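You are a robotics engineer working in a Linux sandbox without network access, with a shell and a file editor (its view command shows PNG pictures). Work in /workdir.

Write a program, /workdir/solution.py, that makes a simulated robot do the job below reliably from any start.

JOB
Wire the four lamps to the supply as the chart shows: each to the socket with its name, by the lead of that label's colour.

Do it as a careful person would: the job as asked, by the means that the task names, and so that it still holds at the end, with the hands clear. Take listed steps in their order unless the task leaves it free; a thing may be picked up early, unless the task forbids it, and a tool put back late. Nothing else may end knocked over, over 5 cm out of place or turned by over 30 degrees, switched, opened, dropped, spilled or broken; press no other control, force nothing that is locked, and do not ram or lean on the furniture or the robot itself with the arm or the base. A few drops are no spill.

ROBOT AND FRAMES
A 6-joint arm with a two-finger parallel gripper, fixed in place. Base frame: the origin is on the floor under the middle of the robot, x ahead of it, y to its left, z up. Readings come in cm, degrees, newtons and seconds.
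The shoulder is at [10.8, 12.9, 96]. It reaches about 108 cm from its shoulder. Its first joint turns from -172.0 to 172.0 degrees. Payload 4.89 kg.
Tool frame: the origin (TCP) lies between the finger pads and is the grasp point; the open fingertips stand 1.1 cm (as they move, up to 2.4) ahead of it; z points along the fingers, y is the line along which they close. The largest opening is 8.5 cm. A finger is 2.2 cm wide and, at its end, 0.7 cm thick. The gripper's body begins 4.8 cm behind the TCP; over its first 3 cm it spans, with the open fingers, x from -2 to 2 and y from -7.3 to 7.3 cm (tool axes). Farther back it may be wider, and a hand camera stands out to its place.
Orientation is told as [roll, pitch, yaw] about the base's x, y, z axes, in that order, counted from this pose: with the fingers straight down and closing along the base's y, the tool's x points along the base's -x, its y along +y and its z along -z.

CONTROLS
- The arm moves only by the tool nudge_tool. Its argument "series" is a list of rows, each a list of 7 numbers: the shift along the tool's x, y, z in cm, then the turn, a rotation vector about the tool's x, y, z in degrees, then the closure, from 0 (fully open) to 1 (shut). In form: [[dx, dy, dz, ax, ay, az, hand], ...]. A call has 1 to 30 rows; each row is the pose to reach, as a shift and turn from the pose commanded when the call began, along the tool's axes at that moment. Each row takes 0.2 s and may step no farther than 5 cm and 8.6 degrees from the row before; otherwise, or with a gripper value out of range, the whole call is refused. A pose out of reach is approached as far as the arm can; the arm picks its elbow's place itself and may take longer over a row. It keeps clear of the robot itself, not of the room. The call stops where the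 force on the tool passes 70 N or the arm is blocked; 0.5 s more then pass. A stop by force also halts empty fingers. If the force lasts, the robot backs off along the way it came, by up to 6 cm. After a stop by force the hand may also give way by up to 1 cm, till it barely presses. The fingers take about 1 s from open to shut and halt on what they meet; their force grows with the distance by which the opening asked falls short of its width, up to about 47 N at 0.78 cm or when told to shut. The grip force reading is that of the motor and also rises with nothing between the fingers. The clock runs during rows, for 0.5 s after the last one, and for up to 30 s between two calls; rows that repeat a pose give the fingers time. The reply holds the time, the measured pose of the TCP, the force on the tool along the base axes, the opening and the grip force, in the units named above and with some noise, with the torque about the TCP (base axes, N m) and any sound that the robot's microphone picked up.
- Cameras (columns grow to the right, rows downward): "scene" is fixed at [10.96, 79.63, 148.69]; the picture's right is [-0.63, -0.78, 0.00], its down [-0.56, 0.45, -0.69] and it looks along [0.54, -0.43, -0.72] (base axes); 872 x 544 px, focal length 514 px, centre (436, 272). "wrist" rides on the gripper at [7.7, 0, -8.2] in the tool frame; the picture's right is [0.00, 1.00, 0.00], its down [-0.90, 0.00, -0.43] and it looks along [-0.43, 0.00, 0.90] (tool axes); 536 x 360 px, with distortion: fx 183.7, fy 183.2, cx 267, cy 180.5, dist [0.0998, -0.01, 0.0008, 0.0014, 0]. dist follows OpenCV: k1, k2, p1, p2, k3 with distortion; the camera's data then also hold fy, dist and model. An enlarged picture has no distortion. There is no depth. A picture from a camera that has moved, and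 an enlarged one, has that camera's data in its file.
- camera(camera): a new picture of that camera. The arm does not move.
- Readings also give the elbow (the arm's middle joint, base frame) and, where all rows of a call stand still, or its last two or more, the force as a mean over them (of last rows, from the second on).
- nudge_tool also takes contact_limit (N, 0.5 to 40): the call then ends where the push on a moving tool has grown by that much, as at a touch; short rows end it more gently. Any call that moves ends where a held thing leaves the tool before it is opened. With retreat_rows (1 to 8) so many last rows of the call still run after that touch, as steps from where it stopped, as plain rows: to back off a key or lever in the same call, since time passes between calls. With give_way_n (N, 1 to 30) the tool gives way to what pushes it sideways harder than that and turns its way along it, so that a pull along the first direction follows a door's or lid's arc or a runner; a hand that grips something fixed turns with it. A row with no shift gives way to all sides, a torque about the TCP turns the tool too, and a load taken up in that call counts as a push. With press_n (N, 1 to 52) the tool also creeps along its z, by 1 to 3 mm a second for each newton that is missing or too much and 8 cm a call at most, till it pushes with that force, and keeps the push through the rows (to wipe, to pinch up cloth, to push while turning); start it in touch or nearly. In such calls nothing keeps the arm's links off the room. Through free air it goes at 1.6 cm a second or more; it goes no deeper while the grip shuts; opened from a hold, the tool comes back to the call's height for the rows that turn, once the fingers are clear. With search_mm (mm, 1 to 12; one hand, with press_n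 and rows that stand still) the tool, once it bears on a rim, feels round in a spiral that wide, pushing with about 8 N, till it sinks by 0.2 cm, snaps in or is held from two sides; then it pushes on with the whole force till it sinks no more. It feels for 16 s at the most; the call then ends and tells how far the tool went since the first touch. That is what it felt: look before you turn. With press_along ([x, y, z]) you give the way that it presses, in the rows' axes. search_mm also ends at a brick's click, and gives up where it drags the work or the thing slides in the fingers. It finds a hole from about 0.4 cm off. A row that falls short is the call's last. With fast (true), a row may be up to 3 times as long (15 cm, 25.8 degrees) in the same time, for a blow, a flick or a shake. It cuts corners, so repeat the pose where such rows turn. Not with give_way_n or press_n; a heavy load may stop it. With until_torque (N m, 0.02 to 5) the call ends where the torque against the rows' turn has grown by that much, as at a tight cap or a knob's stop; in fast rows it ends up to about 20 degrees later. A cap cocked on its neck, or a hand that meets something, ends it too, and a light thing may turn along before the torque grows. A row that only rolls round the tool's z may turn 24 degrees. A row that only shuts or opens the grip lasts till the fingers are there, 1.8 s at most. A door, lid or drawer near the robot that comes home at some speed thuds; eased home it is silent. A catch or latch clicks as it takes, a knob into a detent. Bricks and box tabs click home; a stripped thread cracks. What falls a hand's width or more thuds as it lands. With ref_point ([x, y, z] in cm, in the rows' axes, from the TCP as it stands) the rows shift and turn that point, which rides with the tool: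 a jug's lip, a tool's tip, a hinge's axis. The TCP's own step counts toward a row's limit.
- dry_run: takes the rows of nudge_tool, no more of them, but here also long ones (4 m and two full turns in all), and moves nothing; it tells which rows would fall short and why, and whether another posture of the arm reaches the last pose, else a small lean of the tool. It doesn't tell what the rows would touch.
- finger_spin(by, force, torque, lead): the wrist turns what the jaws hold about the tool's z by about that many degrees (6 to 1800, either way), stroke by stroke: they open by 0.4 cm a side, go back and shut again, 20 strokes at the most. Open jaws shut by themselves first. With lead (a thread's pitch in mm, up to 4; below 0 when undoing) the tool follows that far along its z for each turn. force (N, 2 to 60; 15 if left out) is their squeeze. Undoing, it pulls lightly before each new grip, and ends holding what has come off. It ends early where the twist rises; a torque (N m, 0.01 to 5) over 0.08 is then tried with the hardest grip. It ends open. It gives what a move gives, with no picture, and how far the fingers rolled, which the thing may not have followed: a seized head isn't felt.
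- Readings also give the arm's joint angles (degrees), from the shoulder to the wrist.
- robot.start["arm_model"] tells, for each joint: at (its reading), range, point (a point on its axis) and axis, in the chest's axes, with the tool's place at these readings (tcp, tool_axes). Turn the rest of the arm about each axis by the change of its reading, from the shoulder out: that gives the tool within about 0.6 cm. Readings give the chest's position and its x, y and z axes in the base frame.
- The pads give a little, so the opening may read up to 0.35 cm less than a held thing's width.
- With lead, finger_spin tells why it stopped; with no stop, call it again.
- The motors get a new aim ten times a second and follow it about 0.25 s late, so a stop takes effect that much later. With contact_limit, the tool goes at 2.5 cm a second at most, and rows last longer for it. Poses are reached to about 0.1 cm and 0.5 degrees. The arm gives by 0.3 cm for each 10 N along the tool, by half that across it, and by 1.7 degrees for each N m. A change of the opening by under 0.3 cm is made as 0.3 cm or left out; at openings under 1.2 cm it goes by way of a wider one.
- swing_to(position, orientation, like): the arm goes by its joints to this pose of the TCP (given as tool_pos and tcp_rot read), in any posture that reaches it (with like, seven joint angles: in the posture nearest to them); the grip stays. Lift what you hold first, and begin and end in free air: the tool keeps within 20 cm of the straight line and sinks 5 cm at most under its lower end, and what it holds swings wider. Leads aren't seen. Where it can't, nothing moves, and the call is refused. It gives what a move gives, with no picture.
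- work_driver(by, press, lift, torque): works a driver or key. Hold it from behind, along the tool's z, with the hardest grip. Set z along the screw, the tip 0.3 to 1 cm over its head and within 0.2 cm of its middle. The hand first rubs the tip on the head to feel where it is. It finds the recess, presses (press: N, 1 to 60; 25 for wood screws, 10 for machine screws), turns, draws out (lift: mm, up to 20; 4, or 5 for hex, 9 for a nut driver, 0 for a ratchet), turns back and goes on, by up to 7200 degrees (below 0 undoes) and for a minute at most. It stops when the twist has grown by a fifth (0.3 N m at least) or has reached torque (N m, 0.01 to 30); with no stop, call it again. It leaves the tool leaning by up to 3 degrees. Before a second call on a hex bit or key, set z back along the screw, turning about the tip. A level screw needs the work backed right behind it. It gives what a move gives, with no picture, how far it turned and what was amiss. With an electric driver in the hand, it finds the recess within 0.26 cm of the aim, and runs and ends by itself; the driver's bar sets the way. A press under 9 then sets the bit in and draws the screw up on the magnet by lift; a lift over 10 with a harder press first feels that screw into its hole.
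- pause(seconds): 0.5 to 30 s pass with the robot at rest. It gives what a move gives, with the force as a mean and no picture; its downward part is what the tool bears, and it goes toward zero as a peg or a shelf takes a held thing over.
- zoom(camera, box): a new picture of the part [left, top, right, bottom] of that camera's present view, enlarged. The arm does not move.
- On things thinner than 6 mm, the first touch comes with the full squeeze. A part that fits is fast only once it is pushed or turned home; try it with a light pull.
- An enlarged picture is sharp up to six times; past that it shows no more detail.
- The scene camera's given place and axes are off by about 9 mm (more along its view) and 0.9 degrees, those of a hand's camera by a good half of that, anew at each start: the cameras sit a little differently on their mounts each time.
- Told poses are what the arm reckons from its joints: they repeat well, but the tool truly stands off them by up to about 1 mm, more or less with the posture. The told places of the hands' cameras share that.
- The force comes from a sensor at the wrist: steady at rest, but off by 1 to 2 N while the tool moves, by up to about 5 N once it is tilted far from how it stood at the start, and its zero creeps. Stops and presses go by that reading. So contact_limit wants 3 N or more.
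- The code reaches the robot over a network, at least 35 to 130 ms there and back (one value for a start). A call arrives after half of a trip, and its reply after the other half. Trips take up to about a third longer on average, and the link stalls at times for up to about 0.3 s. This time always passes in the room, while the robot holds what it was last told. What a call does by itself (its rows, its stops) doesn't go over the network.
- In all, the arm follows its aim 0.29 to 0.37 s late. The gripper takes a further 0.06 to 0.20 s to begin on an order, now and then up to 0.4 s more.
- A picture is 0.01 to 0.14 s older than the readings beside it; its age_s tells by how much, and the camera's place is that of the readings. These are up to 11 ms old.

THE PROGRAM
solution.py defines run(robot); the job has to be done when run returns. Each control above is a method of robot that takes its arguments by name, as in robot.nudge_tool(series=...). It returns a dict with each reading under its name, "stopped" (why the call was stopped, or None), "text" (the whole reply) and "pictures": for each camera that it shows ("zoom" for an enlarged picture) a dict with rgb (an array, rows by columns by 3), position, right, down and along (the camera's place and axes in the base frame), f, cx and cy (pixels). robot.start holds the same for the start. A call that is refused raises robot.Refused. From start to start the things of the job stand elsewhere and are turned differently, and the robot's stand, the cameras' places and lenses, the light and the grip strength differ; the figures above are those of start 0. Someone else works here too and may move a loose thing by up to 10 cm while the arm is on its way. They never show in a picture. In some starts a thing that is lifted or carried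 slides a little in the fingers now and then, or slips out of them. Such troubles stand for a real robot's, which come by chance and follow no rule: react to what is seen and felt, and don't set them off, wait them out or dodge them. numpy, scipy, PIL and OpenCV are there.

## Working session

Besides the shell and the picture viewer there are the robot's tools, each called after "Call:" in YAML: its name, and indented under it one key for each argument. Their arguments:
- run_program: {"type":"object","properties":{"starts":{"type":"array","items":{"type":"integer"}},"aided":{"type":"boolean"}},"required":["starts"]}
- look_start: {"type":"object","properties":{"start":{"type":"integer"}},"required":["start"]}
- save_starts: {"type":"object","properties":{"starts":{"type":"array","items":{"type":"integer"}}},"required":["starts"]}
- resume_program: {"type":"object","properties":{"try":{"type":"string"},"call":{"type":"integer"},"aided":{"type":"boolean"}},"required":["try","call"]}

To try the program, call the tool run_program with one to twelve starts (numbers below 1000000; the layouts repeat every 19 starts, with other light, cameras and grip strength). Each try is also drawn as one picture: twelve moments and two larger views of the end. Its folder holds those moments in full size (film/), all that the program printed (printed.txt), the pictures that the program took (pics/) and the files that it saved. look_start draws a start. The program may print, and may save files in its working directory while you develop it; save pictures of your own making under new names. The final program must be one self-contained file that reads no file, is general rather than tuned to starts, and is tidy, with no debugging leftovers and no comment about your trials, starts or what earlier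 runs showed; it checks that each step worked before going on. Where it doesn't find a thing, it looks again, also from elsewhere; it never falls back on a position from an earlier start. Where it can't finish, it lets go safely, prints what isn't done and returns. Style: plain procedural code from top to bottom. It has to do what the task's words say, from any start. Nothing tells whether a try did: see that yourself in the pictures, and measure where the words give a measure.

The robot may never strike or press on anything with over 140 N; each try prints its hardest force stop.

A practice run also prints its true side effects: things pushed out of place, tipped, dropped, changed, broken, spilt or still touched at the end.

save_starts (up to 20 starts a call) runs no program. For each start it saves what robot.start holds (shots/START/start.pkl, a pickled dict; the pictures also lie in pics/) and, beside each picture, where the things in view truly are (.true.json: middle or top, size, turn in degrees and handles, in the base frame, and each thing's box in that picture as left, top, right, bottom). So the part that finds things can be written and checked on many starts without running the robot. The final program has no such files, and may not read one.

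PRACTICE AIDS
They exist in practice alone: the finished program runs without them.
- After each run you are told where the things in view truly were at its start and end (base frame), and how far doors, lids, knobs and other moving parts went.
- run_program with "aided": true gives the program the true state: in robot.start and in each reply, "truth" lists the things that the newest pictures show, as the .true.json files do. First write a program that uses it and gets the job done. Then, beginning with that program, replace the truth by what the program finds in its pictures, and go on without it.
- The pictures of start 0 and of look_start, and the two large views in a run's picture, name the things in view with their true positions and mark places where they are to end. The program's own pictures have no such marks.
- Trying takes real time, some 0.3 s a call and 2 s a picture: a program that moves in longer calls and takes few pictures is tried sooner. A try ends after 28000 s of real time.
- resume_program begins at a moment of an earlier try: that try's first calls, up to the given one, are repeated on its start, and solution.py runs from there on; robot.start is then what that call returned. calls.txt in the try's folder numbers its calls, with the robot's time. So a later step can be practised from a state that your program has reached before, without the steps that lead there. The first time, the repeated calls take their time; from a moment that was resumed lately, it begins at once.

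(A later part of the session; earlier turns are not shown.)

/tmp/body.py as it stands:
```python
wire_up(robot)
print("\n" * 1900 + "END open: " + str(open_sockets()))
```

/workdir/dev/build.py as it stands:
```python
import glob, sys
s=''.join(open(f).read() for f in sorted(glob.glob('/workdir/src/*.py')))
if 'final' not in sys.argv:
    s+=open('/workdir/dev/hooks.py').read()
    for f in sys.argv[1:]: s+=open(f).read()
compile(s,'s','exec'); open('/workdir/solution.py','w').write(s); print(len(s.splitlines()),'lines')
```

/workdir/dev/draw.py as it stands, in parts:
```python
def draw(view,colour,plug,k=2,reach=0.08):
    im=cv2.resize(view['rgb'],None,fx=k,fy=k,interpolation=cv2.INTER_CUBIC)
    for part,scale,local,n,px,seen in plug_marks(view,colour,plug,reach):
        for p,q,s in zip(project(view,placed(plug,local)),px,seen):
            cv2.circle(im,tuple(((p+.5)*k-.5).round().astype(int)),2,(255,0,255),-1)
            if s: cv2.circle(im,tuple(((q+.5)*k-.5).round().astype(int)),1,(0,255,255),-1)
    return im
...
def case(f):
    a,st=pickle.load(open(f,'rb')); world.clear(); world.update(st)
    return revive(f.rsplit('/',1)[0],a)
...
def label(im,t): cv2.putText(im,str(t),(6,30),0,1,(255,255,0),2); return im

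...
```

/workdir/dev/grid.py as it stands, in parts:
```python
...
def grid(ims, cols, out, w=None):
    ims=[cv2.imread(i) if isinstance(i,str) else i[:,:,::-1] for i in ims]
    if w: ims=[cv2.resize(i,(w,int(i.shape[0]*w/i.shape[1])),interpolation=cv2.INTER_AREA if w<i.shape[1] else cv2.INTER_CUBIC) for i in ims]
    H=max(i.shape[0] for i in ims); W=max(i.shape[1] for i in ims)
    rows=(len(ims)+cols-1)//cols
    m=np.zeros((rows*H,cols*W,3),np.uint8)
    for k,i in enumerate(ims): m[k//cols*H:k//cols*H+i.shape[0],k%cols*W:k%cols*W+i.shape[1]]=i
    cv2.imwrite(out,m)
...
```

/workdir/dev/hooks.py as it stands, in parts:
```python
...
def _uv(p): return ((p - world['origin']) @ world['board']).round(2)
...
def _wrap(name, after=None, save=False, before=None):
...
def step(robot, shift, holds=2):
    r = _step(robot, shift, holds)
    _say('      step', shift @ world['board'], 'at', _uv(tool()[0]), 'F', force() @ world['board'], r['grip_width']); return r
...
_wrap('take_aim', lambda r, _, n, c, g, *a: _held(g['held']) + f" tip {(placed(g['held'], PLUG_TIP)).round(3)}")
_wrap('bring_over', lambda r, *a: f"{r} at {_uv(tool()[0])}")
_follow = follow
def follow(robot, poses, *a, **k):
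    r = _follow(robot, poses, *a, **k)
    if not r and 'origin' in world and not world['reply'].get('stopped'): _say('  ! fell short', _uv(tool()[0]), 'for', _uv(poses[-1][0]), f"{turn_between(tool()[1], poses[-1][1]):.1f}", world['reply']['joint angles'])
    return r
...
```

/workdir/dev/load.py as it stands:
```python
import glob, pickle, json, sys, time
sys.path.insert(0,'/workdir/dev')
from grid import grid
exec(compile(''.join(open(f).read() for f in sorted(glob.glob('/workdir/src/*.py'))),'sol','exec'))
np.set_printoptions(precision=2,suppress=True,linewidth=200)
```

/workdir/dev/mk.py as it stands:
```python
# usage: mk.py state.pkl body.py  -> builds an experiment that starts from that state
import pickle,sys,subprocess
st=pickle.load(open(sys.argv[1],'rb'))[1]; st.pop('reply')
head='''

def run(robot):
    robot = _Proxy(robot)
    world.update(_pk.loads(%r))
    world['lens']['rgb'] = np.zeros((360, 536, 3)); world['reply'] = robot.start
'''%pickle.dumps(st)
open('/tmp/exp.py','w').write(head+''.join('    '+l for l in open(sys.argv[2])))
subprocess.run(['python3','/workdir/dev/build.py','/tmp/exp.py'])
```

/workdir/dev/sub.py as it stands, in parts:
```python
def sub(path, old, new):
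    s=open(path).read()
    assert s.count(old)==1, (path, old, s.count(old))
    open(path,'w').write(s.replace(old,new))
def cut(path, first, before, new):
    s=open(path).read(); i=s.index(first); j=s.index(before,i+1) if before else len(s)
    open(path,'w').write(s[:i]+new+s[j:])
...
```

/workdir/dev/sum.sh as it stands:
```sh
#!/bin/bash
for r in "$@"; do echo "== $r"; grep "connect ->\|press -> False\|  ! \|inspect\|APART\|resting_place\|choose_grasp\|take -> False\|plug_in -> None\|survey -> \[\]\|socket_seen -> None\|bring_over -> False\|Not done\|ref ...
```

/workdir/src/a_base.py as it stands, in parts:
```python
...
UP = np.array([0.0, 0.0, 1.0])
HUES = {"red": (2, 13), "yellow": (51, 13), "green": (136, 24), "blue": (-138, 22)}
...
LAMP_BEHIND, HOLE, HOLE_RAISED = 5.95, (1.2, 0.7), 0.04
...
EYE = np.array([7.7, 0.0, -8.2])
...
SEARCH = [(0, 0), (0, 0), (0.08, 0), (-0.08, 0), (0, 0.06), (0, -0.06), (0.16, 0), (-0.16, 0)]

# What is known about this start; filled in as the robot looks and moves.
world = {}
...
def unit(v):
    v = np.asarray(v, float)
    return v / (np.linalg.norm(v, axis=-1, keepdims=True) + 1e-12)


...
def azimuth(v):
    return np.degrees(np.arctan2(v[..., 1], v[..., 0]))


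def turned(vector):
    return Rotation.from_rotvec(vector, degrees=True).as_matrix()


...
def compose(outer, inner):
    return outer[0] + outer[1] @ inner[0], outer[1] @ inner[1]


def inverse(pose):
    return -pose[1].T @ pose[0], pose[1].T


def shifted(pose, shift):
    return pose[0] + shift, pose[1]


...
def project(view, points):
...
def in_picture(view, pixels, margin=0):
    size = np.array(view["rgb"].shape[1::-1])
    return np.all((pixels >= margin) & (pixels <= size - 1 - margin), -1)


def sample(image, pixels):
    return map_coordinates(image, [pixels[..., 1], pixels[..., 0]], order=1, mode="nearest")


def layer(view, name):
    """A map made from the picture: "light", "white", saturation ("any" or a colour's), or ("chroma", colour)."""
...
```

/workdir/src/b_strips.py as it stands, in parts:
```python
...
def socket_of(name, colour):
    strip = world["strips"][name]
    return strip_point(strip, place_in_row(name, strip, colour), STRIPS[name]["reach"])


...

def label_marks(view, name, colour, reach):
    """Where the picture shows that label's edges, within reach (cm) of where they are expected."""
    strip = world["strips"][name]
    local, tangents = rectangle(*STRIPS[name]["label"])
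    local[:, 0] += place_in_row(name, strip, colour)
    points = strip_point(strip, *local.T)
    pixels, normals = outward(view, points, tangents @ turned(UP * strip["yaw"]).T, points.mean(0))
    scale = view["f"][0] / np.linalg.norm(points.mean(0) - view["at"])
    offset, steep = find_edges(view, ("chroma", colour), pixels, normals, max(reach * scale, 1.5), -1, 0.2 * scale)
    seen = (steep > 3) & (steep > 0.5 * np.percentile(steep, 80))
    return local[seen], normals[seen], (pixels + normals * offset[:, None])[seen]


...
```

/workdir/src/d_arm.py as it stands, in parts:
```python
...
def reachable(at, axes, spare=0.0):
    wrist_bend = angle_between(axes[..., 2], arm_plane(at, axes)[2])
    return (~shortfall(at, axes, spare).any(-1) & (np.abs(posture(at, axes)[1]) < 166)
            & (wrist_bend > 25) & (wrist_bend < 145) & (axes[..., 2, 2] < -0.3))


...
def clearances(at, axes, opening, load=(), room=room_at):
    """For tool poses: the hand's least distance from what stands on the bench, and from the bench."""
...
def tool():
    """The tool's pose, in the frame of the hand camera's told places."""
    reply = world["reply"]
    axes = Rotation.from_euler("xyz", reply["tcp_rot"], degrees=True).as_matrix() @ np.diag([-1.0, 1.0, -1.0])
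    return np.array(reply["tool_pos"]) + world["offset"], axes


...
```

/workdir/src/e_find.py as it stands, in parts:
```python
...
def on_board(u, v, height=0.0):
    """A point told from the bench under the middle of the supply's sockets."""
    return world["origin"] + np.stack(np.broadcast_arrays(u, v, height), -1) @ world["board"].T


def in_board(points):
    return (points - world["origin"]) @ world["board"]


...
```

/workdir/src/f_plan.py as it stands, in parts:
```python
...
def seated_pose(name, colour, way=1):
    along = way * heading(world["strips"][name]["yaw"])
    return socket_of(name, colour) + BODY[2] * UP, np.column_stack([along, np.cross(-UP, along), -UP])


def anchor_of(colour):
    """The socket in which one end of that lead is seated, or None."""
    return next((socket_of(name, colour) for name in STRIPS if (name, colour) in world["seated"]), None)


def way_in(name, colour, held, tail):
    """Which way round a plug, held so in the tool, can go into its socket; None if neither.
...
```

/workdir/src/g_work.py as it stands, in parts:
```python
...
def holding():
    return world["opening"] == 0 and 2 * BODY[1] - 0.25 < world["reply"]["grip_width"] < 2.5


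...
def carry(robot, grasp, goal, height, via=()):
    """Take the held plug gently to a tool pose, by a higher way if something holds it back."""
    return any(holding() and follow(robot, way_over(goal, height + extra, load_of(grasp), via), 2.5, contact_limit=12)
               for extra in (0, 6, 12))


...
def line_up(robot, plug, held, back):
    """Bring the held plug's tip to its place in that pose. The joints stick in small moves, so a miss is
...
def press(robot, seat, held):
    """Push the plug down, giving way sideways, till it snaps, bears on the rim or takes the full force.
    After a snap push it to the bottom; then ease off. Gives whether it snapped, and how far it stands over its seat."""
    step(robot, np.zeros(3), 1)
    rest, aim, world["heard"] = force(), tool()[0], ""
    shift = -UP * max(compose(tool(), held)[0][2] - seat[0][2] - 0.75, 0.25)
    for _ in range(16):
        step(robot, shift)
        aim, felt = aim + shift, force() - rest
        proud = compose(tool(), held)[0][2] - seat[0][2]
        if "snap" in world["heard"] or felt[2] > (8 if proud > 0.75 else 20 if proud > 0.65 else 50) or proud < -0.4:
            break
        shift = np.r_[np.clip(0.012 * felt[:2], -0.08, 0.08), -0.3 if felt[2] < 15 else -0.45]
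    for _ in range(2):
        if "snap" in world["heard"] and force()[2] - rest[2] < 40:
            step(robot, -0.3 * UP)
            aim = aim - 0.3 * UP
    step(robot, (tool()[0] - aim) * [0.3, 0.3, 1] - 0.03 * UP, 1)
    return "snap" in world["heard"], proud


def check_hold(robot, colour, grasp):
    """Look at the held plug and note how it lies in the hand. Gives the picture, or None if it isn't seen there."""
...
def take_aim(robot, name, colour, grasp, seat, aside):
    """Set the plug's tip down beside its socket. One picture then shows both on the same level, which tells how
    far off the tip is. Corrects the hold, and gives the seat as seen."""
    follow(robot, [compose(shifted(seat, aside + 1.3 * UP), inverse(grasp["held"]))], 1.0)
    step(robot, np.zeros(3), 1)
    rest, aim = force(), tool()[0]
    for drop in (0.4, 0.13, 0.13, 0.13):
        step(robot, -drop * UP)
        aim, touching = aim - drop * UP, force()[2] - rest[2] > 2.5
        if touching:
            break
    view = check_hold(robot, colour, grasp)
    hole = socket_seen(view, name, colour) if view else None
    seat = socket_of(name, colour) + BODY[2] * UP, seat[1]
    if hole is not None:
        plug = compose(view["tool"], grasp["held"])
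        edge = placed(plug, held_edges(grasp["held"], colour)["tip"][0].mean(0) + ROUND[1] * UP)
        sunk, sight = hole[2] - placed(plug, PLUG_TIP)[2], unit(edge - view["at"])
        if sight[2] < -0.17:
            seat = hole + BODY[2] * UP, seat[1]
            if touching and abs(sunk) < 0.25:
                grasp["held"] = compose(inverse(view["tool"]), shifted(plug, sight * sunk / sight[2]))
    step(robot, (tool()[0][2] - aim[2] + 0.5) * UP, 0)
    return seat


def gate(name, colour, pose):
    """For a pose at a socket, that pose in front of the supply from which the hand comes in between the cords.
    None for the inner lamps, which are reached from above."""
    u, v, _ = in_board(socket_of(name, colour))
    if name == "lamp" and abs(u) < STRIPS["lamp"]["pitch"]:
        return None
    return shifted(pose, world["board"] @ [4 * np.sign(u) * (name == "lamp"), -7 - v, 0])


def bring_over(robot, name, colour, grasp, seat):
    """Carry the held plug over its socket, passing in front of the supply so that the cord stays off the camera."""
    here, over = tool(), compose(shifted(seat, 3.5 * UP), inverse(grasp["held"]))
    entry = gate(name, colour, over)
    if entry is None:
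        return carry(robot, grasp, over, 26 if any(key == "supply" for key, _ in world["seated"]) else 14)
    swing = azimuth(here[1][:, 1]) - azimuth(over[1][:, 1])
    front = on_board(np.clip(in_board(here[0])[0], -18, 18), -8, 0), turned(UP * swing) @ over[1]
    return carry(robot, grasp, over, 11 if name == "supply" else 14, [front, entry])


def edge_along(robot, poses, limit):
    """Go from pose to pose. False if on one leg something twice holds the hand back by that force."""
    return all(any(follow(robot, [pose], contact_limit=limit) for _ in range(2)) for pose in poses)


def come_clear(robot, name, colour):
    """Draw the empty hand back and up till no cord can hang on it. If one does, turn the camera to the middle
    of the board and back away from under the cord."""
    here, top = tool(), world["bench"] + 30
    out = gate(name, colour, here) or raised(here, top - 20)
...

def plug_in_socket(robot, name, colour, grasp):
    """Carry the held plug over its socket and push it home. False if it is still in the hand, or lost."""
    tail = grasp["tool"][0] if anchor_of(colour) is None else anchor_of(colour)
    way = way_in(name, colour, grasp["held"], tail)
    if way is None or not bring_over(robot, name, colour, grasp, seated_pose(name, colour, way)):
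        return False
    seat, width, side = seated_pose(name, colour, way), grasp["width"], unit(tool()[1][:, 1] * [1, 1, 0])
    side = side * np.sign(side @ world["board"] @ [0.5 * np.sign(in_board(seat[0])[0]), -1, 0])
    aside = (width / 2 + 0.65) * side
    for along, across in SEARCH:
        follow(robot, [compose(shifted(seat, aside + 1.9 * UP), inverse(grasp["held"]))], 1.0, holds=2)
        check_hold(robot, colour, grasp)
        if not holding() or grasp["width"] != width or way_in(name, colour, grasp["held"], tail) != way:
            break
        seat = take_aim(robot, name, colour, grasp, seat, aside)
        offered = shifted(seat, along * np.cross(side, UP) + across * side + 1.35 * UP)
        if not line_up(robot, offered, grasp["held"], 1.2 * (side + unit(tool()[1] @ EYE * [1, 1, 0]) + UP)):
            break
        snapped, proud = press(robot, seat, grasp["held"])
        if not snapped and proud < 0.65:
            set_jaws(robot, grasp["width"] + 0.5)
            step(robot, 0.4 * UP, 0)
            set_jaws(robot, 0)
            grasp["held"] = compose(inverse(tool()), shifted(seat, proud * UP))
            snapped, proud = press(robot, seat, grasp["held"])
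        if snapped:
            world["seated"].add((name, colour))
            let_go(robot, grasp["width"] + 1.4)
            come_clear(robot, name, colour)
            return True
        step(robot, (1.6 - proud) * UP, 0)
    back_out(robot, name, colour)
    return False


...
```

View /workdir/dev/v.png

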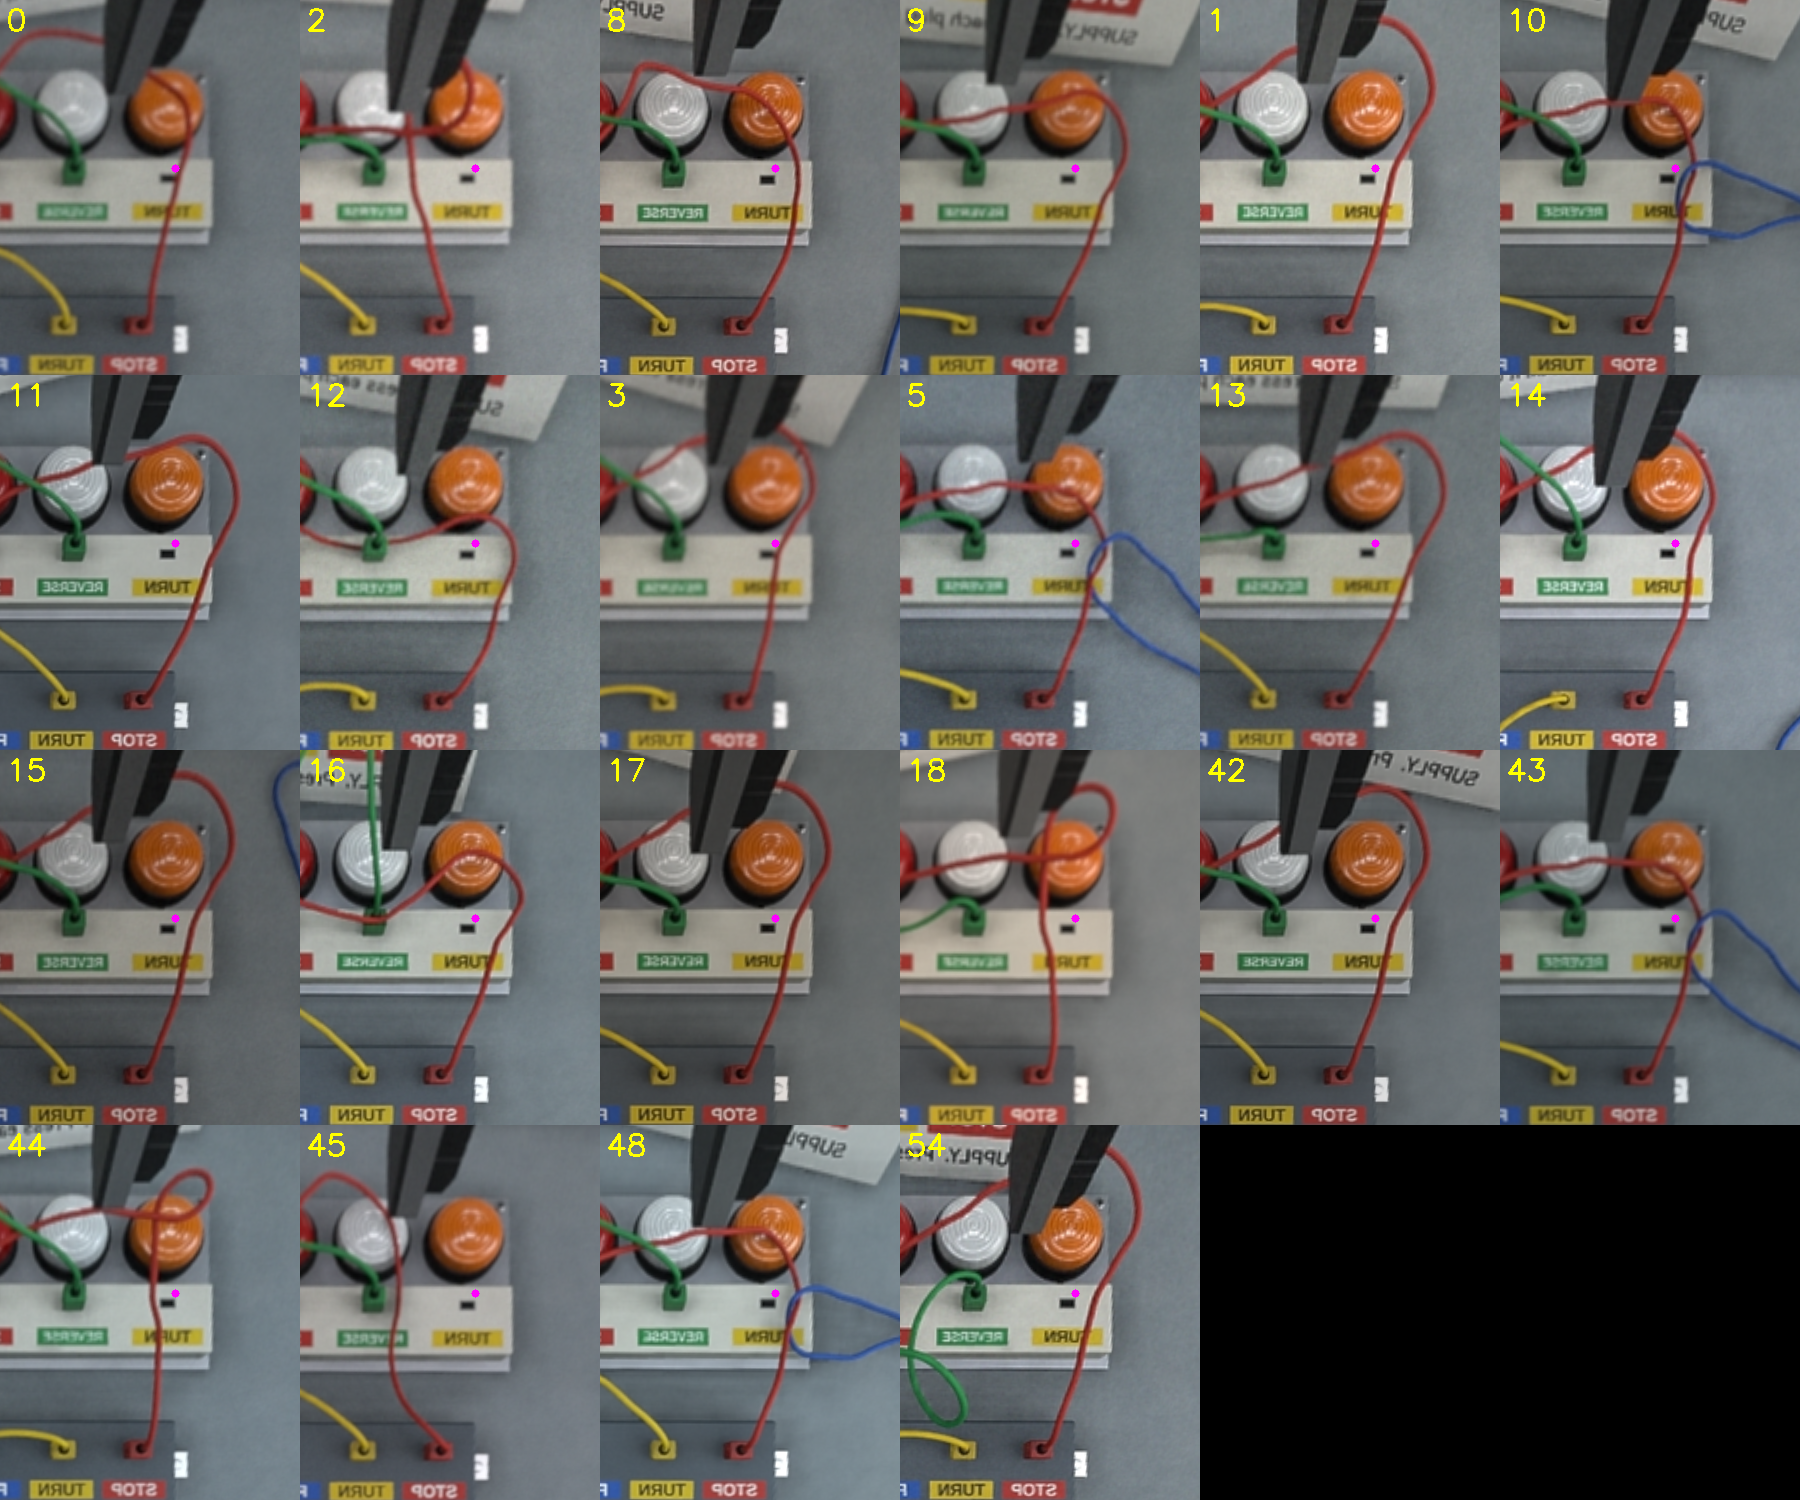

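```bash
cd /workdir && cat > dev/cordtest.py <<'E'
exec(open('/workdir/dev/loops.py').read().split("if __name__")[0])
def cord_share(view, name, colour, thr=0.25):
    spots = np.array(list(product(np.arange(-1.5, 1.51, 0.1), np.arange(-1.0, 1.11, 0.1), [0])))
    px = project(view, socket_of(name, colour) + spots @ world["board"].T)
    ok = in_picture(view, px)
    return {c: float(np.mean(sample(layer(view, c), px)[ok] > thr)) for c in HUES}, px, ok.mean()
rows=[]
for f in sorted(glob.glob('runs/02[0379]_start*/d*_socket_seen.pkl')):
    v,n,c=case(f)
    s,px,ok=cord_share(v,n,c)
    im=v['rgb'].copy(); cv2.polylines(im,[cv2.convexHull(px.astype(np.int32))],True,(255,0,255),1)
    rows.append((max(s.values()),f[5:-16],n,c,{k:round(x,3) for k,x in s.items() if x>0},round(ok,2),im))
rows.sort(key=lambda r:-r[0])
print(len(rows), 'min in-picture', sorted(r[5] for r in rows)[:5])
for r in rows[:22]: print(r[1:6])
grid([label(r[6],r[1][4:]) for r in rows[:12]],3,'dev/v.png',500)
E
python3 dev/cordtest.py
```

```text
191 min in-picture [np.float64(1.0), np.float64(1.0), np.float64(1.0), np.float64(1.0), np.float64(1.0)]
('020_start9/d0416', 'lamp', 'yellow', {'red': 0.641}, np.float64(1.0))
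('027_start15/d0408', 'lamp', 'blue', {'green': 0.604}, np.float64(1.0))
('020_start9/d0430', 'lamp', 'yellow', {'red': 0.531}, np.float64(1.0))
('027_start16/d0276', 'lamp', 'green', {'red': 0.355}, np.float64(1.0))
('027_start14/d0354', 'lamp', 'yellow', {'red': 0.34}, np.float64(1.0))
('023_start12/d0092', 'lamp', 'green', {'red': 0.339}, np.float64(1.0))
('027_start17/d0394', 'lamp', 'blue', {'green': 0.321}, np.float64(1.0))
('023_start1/d0410', 'lamp', 'blue', {'green': 0.223}, np.float64(1.0))
('023_start10/d0299', 'lamp', 'yellow', {'red': 0.031, 'blue': 0.117}, np.float64(1.0))
('027_start16/d0215', 'lamp', 'green', {'red': 0.109}, np.float64(1.0))
('027_start16/d0247', 'lamp', 'green', {'red': 0.107}, np.float64(1.0))
('027_start16/d0231', 'lamp', 'green', {'red': 0.106}, np.float64(1.0))
('029_start42/d0310', 'lamp', 'yellow', {'red': 0.1}, np.float64(1.0))
('029_start43/d0281', 'lamp', 'yellow', {'red': 0.006, 'yellow': 0.091}, np.float64(1.0))
('029_start43/d0365', 'lamp', 'blue', {'red': 0.087}, np.float64(1.0))
('029_start54/d0123', 'lamp', 'green', {'yellow': 0.085}, np.float64(1.0))
('027_start14/d0294', 'supply', 'yellow', {'blue': 0.069}, np.float64(1.0))
('027_start16/d0261', 'lamp', 'green', {'red': 0.067}, np.float64(1.0))
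('023_start11/d0259', 'supply', 'yellow', {'red': 0.066}, np.float64(1.0))
('023_start11/d0189', 'supply', 'green', {'red': 0.062}, np.float64(1.0))
('027_start13/d0245', 'supply', 'green', {'red': 0.062}, np.float64(1.0))
('029_start48/d0407', 'supply', 'blue', {'green': 0.056, 'blue': 0.006}, np.float64(1.0))
```

View /workdir/dev/v.png

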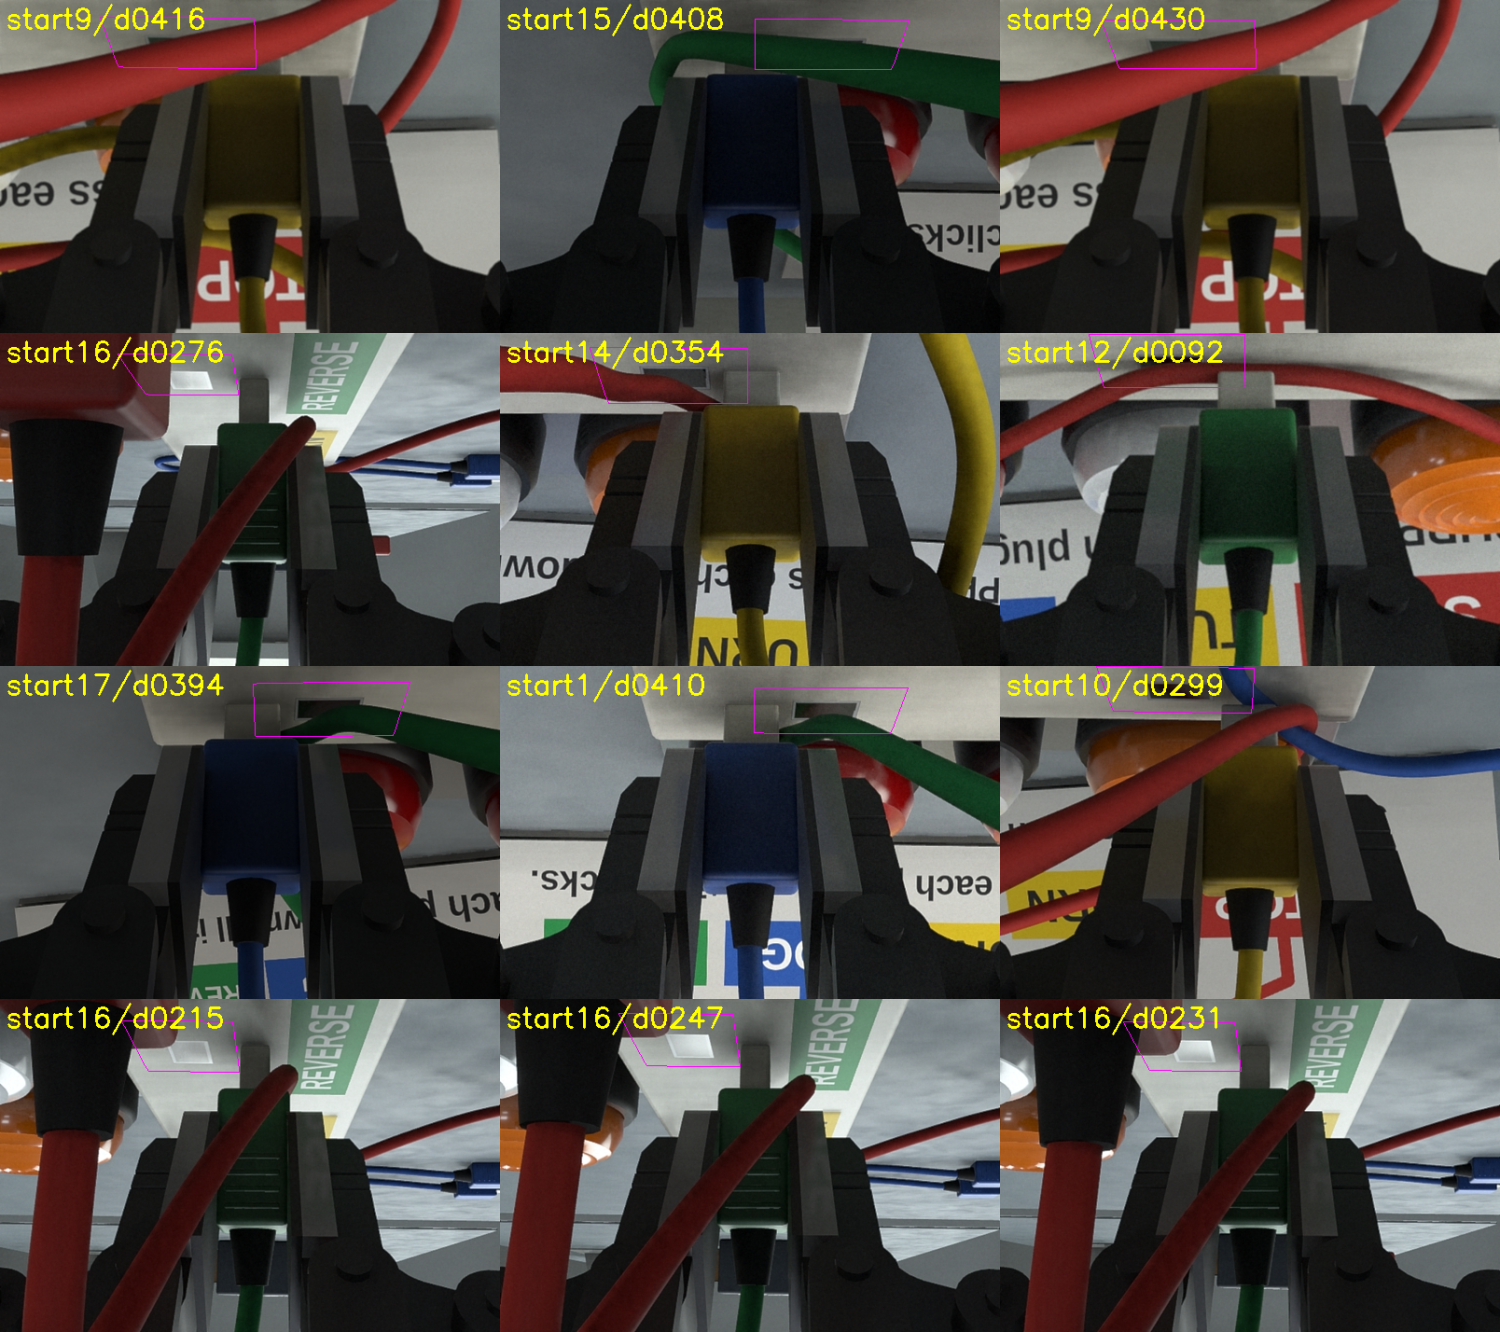

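```bash
cd /workdir && sed -i 's/rows\[:12\]\],3,.dev\/v.png.,500)/rows[12:24]],4,"dev\/v.png",380)/; s/for r in rows\[:22\]/for r in rows[22:34]/' dev/cordtest.py && python3 dev/cordtest.py
```

```text
191 min in-picture [np.float64(1.0), np.float64(1.0), np.float64(1.0), np.float64(1.0), np.float64(1.0)]
('023_start5/d0363', 'lamp', 'yellow', {'red': 0.004, 'yellow': 0.041}, np.float64(1.0))
('027_start16/d0733', 'lamp', 'yellow', {'red': 0.038}, np.float64(1.0))
('023_start3/d0159', 'supply', 'green', {'red': 0.035}, np.float64(1.0))
('023_start1/d0292', 'lamp', 'yellow', {'red': 0.029}, np.float64(1.0))
('027_start14/d0232', 'supply', 'green', {'green': 0.029}, np.float64(1.0))
('027_start14/d0399', 'supply', 'blue', {'blue': 0.028}, np.float64(1.0))
('029_start44/d0393', 'lamp', 'blue', {'red': 0.026}, np.float64(1.0))
('020_start2/d0154', 'supply', 'red', {'red': 0.025}, np.float64(1.0))
('023_start10/d0112', 'lamp', 'green', {'red': 0.025}, np.float64(1.0))
('020_start2/d0475', 'lamp', 'blue', {'red': 0.023}, np.float64(1.0))
('029_start48/d0054', 'lamp', 'red', {'red': 0.023}, np.float64(1.0))
('020_start0/d0380', 'lamp', 'blue', {'red': 0.022}, np.float64(1.0))
```

View /workdir/dev/v.png

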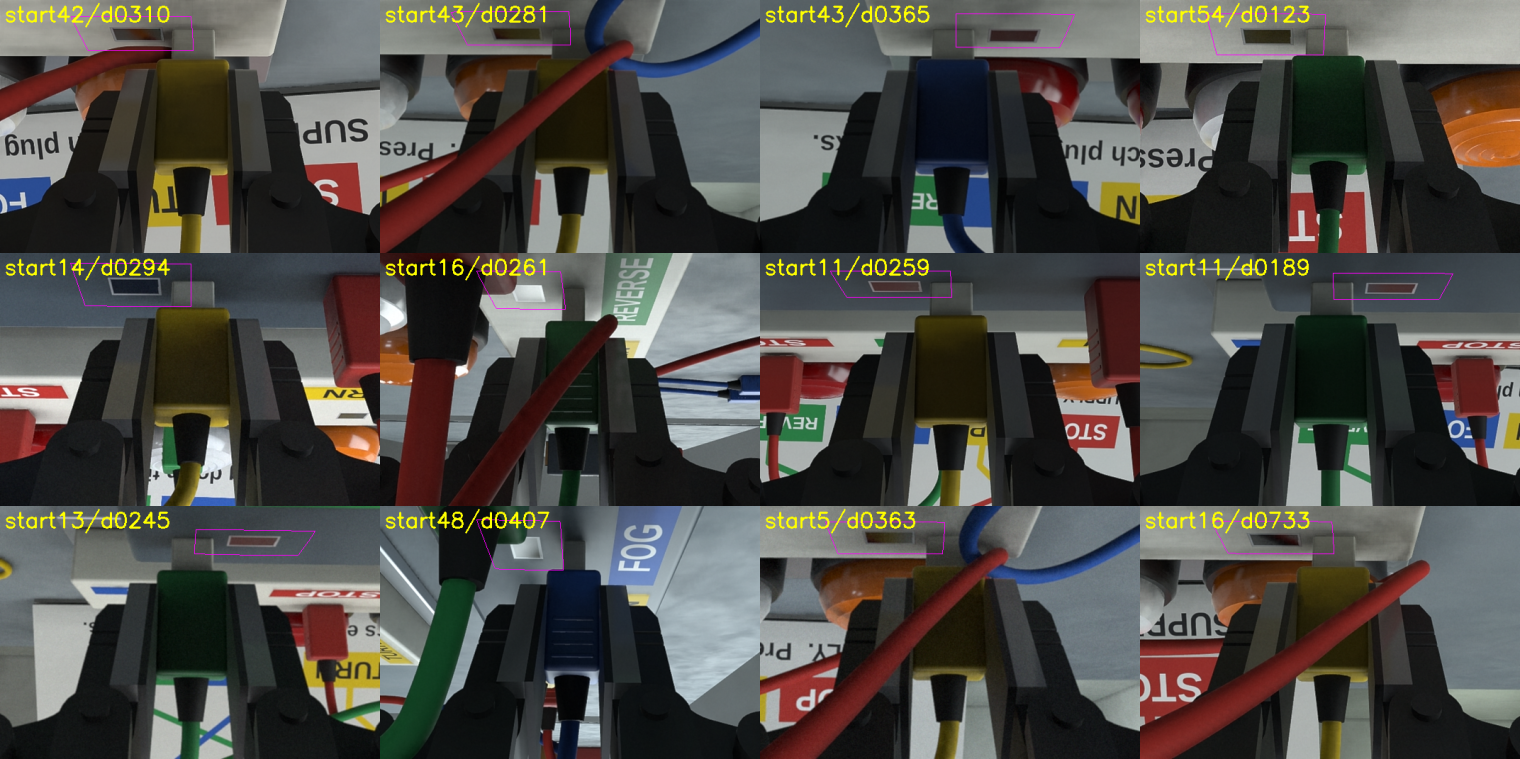

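```bash
cd /workdir && awk 'NR>=459 && NR<=520 {printf "%s:%.1f%s ", $1, $2-p, substr($4,1,1)} {p=$2}' runs/030_start102/calls.txt; echo; python3 - <<'E'
import glob,re,numpy as np
for run in sorted(glob.glob('/workdir/runs/02[0379]_start*')):
    L=open(run+'/printed.txt').read().splitlines(); out=[]
    for i,l in enumerate(L):
        if '  ! ' in l and 'snap' in l:
            prev=[x for x in L[max(i-3,0):i] if ' step ' in x]
            if prev: out.append(round(float(re.search(r'F \[(.*?)\]',prev[-1]).group(1).split()[2])))
    print(run[14:],out, end=' | ')
E
cat > /tmp/b.py <<'E'
def run(robot):
    s = robot.start
    print({k: v for k, v in s.items() if k in ('t','stopped','contact_force','tool_pos','grip_width','heard')})
E
```

```text
459:0.1z 460:1.2n 461:1.6n 462:1.7n 463:1.1n 464:1.3n 465:1.4n 466:1.3n 467:1.3n 468:1.4n 469:1.3n 470:1.4n 471:1.3n 472:1.3n 473:1.1n 474:1.3n 475:1.4n 476:1.3n 477:1.3n 478:1.4n 479:1.3n 480:1.1n 481:1.2n 482:0.9n 483:1.6n 484:1.1n 485:1.3n 486:1.1n 487:1.0n 488:1.5n 489:0.1z 490:2.7n 491:1.2n 492:1.3n 493:1.3n 494:1.4n 495:1.3n 496:0.1z 497:2.4n 498:1.9n 499:1.8n 500:1.7n 501:1.1n 502:1.3n 503:1.4n 504:1.3n 505:1.3n 506:1.4n 507:1.1n 508:1.1n 509:0.9n 510:1.4n 511:1.1n 512:1.4n 513:1.1n 514:0.9n 515:1.6n 516:9.7n 517:1.5n 518:3.4n 519:2.4n 520:0.1z 
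020_start0 [15, 12, 12, 11, 18, 31, 14, 14] | 020_start2 [12, 19, 15, 17, 15, 17, 12, 10] | 020_start8 [15, 9, 15, 11, 12, 12, 13, 15] | 020_start9 [11, 15, 14, 11, 19, 14, 13, 12] | 023_start1 [18, 12, 13, 15, 16, 14, 20, 16] | 023_start10 [20, 24, 18, 27, 20, 20] | 023_start11 [10, 16, 15, 14, 16, 13, 11, 12] | 023_start12 [12, 22, 14, 13, 17, 16, 13, 16] | 023_start3 [18, 36, 17, 21, 17, 18, 19, 19] | 023_start5 [11, 20, 9, 19, 27, 21, 27, 16] | 027_start13 [16, 13, 11, 13, 19, 24, 14, 11] | 027_start14 [17, 13, 14, 12, 19, 21, 27, 16] | 027_start15 [13, 12, 11, 13, 11, 18, 12, 16] | 027_start16 [16, 17, 11, 16, 13, 19, 13] | 027_start17 [15, 17, 15, 15, 10, 15, 15, 18] | 027_start18 [16, 42, 14, 18, 18, 11, 12, 16] | 029_start42 [11, 17, 12, 14, 20, 19, 14, 16] | 029_start43 [16, 14, 14, 15, 20, 15, 14, 18] | 029_start44 [12, 14, 16, 13, 11, 14, 13, 15] | 029_start45 [16, 14, 19, 16, 15, 14, 16, 24] | 029_start48 [16, 14, 20, 13, 26, 16, 16, 13] | 029_start54 [17, 13, 13, 14, 14, 20, 20, 18] | 
```

```bash
cd /workdir && cat dev/sub.py && python3 - <<'E'
exec(open('/workdir/dev/sub.py').read())
sub(A,'''# What is known about this start''','''# How far from a socket, outward along its row and to the rear, the plug's tip goes to sweep cords off it.
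STROKES = [(6, 0), (-2.5, 0), (0, 0), (0, 1.6), (0, -3), (0, 0)]

# What is known about this start''')
sub(B,'''def label_marks(''','''def cords_at(view, name, colour):
    """The colours of the cords that the picture shows round that socket's hole, where the plug or a finger
    would pinch them."""
    spots = np.array(list(product(np.arange(-1.5, 1.51, 0.1), np.arange(-1.0, 1.11, 0.1), [0])))
    spots = spots[(np.abs(spots[:, :2]) > np.divide(HOLE, 2) + 0.15).any(1)]
    pixels = project(view, socket_of(name, colour) + spots @ world["board"].T)
    return [other for other in HUES if np.mean(sample(layer(view, other), pixels) > 0.25) > 0.06]


def label_marks(''')
sub(G,'''        if "snap" in world["heard"] or felt[2] > (8 if proud > 0.75 else 20 if proud > 0.65 else 50) or proud < -0.4:
            break
        shift = np.r_[np.clip(0.012 * felt[:2], -0.08, 0.08), -0.3 if felt[2] < 15 else -0.45]
''','''        if world["reply"]["stopped"]:
            return "snap" in world["heard"], proud
        if "snap" in world["heard"] or felt[2] > (8 if proud > 0.75 else 20 if proud > 0.65 else 47) or proud < -0.4:
            break
        shift = np.r_[np.clip(0.012 * felt[:2], -0.08, 0.08), -0.45 if 15 < felt[2] < 35 else -0.3]
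''')
sub(G,'''far off the tip is. Corrects the hold, and gives the seat as seen."""''','''far off the tip is. Corrects the hold, and gives the seat as seen and the colours of cords that lie in the way."""''')
sub(G,'''    step(robot, (tool()[0][2] - aim[2] + 0.5) * UP, 0)
    return seat
''','''    step(robot, (tool()[0][2] - aim[2] + 0.5) * UP, 0)
    return seat, cords_at(view, name, colour) if view else []


def beside(grasp, seat, stroke, rise):
    """The tool pose that holds the plug that high over its seat, and as far off by that stroke as there is room."""
    shift = world["board"] @ [stroke[0] * np.sign(in_board(seat[0])[0]), stroke[1], 0]
    for share in np.linspace(1, 0, 7):
        pose = compose(shifted(seat, share * shift + rise * UP), inverse(grasp["held"]))
        if reachable(*pose) and clearances(*pose, grasp["width"])[0] > 0.1:
            break
    return pose


def sweep(robot, grasp, seat, cords):
    """Sweep cords off a socket with the held plug's tip. A lead that still lies loose is pushed from the inner
    side, so that its loop doesn't end round the plug."""
    poses = [beside(grasp, seat, stroke, 1.3) for stroke in STROKES]
    if any(anchor_of(colour) is None for colour in cords):
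        follow(robot, [shifted(tool(), 2 * UP), shifted(poses[1], 2 * UP), poses[1]], 1.0, contact_limit=6)
    for pose in poses:
        follow(robot, [pose], 1.0, 0, contact_limit=6)
''')
cut(G,'def bring_over(','def edge_along(','''def bring_over(robot, name, colour, grasp, seat):
    """Carry the held plug over its socket, passing in front of the supply so that the cord stays off the camera.
    Other cords loop over the outer lamps, so there the hand comes in low from the side and pushes them ahead."""
    here, over = tool(), beside(grasp, seat, (0, 0), 3.5)
    entry, height, via = gate(name, colour, over), 11 if name == "supply" else 14, []
    if entry:
        swing = azimuth(here[1][:, 1]) - azimuth(over[1][:, 1])
        via = [(on_board(np.clip(in_board(here[0])[0], -18, 18), -8, 0), turned(UP * swing) @ over[1]), entry]
    elif any(key == "supply" for key, _ in world["seated"]):
        height = 26
    stroke = STROKES[0] if entry and name == "lamp" else (0, 0)
    if not carry(robot, grasp, beside(grasp, seat, stroke, 3.5), height, via):
        return False
    check_hold(robot, colour, grasp)
    if any(stroke):
        follow(robot, [beside(grasp, seat, stroke, 1.9), beside(grasp, seat, (0, 0), 1.9)], 1.0, contact_limit=8)
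    return True


''')
cut(G,'def plug_in_socket(','        if not snapped and proud < 0.65','''def plug_in_socket(robot, name, colour, grasp):
    """Carry the held plug over its socket and push it home. False if it is still in the hand, or lost."""
    tail = grasp["tool"][0] if anchor_of(colour) is None else anchor_of(colour)
    way, width = way_in(name, colour, grasp["held"], tail), grasp["width"]
    if way is None or not bring_over(robot, name, colour, grasp, seated_pose(name, colour, way)):
        return False
    seat, side = seated_pose(name, colour, way), unit(tool()[1][:, 1] * [1, 1, 0])
    side = side * np.sign(side @ world["board"] @ [0.5 * np.sign(in_board(seat[0])[0]), -1, 0])
    offers, sweeps = list(SEARCH), 0
    while offers and holding() and grasp["width"] == width and way_in(name, colour, grasp["held"], tail) == way:
        seat, cords = take_aim(robot, name, colour, grasp, seat, (width / 2 + 0.65) * side)
        if cords and sweeps < 2 + (len(offers) < len(SEARCH)):
            sweep(robot, grasp, seat, cords)
            sweeps += 1
            continue
        along, across = offers.pop(0)
        offered = shifted(seat, along * np.cross(side, UP) + across * side + 1.35 * UP)
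        if not line_up(robot, offered, grasp["held"], 1.2 * (side + unit(tool()[1] @ EYE * [1, 1, 0])) + 0.4 * UP):
            break
        snapped, proud = press(robot, seat, grasp["held"])
''')
sub(G,'''        step(robot, (1.6 - proud) * UP, 0)
''','''        follow(robot, [compose(shifted(offered, 0.3 * UP), inverse(grasp["held"]))], 1.0)
        check_hold(robot, colour, grasp)
''')
sub(H,'''_wrap('bring_over',''','''_wrap('cords_at', lambda r, v, n, c: f"CORDS {r}" if r else '-')
_wrap('sweep', lambda r, *a: f"SWEPT at {_uv(tool()[0])}")
_wrap('bring_over',''')
E
sed -i 's/APART\\|/APART\\|CORDS\\|/' dev/sum.sh; sed -n '/^def plug_in_socket/,/^# ---/p' src/g_work.py; awk 'length>120' src/*.py
```

```text
def sub(path, old, new):
    s=open(path).read()
    assert s.count(old)==1, (path, old, s.count(old))
    open(path,'w').write(s.replace(old,new))
def cut(path, first, before, new):
    s=open(path).read(); i=s.index(first); j=s.index(before,i+1) if before else len(s)
    open(path,'w').write(s[:i]+new+s[j:])
A,B,C,D,E,F,G=('/workdir/src/%s.py'%n for n in ('a_base','b_strips','c_plugs','d_arm','e_find','f_plan','g_work'))
H='/workdir/dev/hooks.py'
def plug_in_socket(robot, name, colour, grasp):
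    """Carry the held plug over its socket and push it home. False if it is still in the hand, or lost."""
    tail = grasp["tool"][0] if anchor_of(colour) is None else anchor_of(colour)
    way, width = way_in(name, colour, grasp["held"], tail), grasp["width"]
    if way is None or not bring_over(robot, name, colour, grasp, seated_pose(name, colour, way)):
        return False
    seat, side = seated_pose(name, colour, way), unit(tool()[1][:, 1] * [1, 1, 0])
    side = side * np.sign(side @ world["board"] @ [0.5 * np.sign(in_board(seat[0])[0]), -1, 0])
    offers, sweeps = list(SEARCH), 0
    while offers and holding() and grasp["width"] == width and way_in(name, colour, grasp["held"], tail) == way:
        seat, cords = take_aim(robot, name, colour, grasp, seat, (width / 2 + 0.65) * side)
        if cords and sweeps < 2 + (len(offers) < len(SEARCH)):
            sweep(robot, grasp, seat, cords)
            sweeps += 1
            continue
        along, across = offers.pop(0)
        offered = shifted(seat, along * np.cross(side, UP) + across * side + 1.35 * UP)
        if not line_up(robot, offered, grasp["held"], 1.2 * (side + unit(tool()[1] @ EYE * [1, 1, 0])) + 0.4 * UP):
            break
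        snapped, proud = press(robot, seat, grasp["held"])
        if not snapped and proud < 0.65:
            set_jaws(robot, grasp["width"] + 0.5)
            step(robot, 0.4 * UP, 0)
            set_jaws(robot, 0)
            grasp["held"] = compose(inverse(tool()), shifted(seat, proud * UP))
            snapped, proud = press(robot, seat, grasp["held"])
        if snapped:
            world["seated"].add((name, colour))
            let_go(robot, grasp["width"] + 1.4)
            come_clear(robot, name, colour)
            return True
        follow(robot, [compose(shifted(offered, 0.3 * UP), inverse(grasp["held"]))], 1.0)
        check_hold(robot, colour, grasp)
    back_out(robot, name, colour)
    return False


# ---------------------------------------------------------------- the job
```

```bash
cd /workdir && python3 - <<'E'
exec(open('/workdir/dev/sub.py').read())
sub(G,'''        follow(robot, [compose(shifted(offered, 0.3 * UP), inverse(grasp["held"]))], 1.0)
''','''        follow(robot, [shifted(tool(), (1.6 - proud) * UP)], 1.0)
''')
sub(G,'''            return "snap" in world["heard"], proud
        if''','''            return "snap" in world["heard"] and proud < 0.3, proud
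        if''')
E
cat > dev/reach2.py <<'E'
exec(open('/workdir/dev/load.py').read()); exec(open('/workdir/dev/draw.py').read())
for run in sorted(glob.glob('runs/02[0379]_start*')):
    out=[]
    for f in sorted(glob.glob(run+'/d*_socket_seen.pkl')):
        v,n,c=case(f)
        if n=='lamp' and c in('yellow','blue'):
            g=sorted(glob.glob(run+'/d*_pose_in_hand.pkl')); g=[x for x in g if x[-22:-17]<=f[-21:-16]][-1]
            held=pickle.load(open(g,'rb'))[0][2]
            way=1 if (v['tool'][1]@held[1])[:,0]@world['board'][:,0]>0 else -1
            seat=seated_pose(n,c,way); grasp={'held':held,'width':1.8}
            o=[in_board(compose(beside(grasp,seat,s,r),held)[0])-in_board(seat[0]) for s,r in zip(STROKES[:1]*2+STROKES[1:2]+STROKES[3:5],(3.5,1.9,1.3,1.3,1.3))]
            out.append(c[0]+str([round(float(np.abs(x[:2]).max()),1) for x in o]))
    print(run[14:],*sorted(set(out)))
E
python3 dev/reach2.py; echo "wire_up(robot)
print('\n'*1900)" > /tmp/body.py; python3 dev/mk.py runs/027_start17/d0412_connect.pkl /tmp/body.py
```

```text
0 b[6.0, 6.0, 0.4, 1.6, 3.0] y[6.0, 6.0, 0.4, 1.6, 3.0]
2 b[6.0, 6.0, 1.2, 1.6, 3.0] y[6.0, 6.0, 0.4, 1.6, 3.0]
8 b[6.0, 6.0, 0.4, 1.6, 3.0] y[6.0, 6.0, 2.5, 1.6, 3.0]
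9 b[6.0, 6.0, 0.4, 1.6, 3.0] y[6.0, 6.0, 2.5, 1.6, 3.0]
1 b[6.0, 6.0, 1.3, 1.6, 3.0] y[6.0, 6.0, 0.4, 1.6, 3.0] y[6.0, 6.0, 2.5, 1.6, 3.0]
10 y[6.0, 6.0, 0.4, 1.6, 3.0]
11 b[6.0, 6.0, 0.8, 1.6, 3.0] y[6.0, 6.0, 2.1, 1.6, 3.0] y[6.0, 6.0, 2.5, 1.6, 3.0]
12 b[6.0, 6.0, 0.4, 1.6, 3.0] y[6.0, 6.0, 0.4, 1.6, 3.0]
3 b[6.0, 6.0, 0.8, 1.6, 3.0] y[6.0, 6.0, 0.4, 1.6, 3.0]
5 b[6.0, 6.0, 2.5, 1.6, 3.0] y[6.0, 6.0, 0.4, 1.6, 3.0]
13 b[6.0, 6.0, 0.4, 1.6, 3.0] y[6.0, 6.0, 0.4, 1.6, 3.0]
14 b[6.0, 6.0, 0.8, 1.6, 3.0] y[6.0, 6.0, 2.5, 1.6, 3.0]
15 b[6.0, 6.0, 2.5, 1.6, 3.0] y[6.0, 6.0, 1.7, 1.6, 3.0]
16 b[6.0, 6.0, 2.5, 1.6, 3.0] y[6.0, 6.0, 0.4, 1.6, 3.0]
17 b[6.0, 6.0, 2.5, 1.6, 3.0] y[6.0, 6.0, 0.4, 1.6, 3.0]
18 b[6.0, 6.0, 1.3, 1.6, 3.0] y[6.0, 6.0, 0.4, 1.6, 3.0]
42 b[6.0, 6.0, 1.7, 1.6, 3.0] y[6.0, 6.0, 0.4, 1.6, 3.0]
43 b[6.0, 6.0, 0.4, 1.6, 3.0] y[6.0, 6.0, 0.4, 1.6, 3.0]
44 b[6.0, 6.0, 0.8, 1.6, 3.0] y[6.0, 6.0, 0.8, 1.6, 3.0]
45 b[6.0, 6.0, 0.4, 1.6, 3.0] y[6.0, 6.0, 0.4, 1.6, 3.0]
48 b[6.0, 6.0, 0.8, 1.6, 3.0] y[6.0, 6.0, 0.8, 1.6, 3.0]
54 b[6.0, 6.0, 1.2, 1.6, 3.0] y[6.0, 6.0, 2.5, 0.8, 3.0]
1676 lines
```

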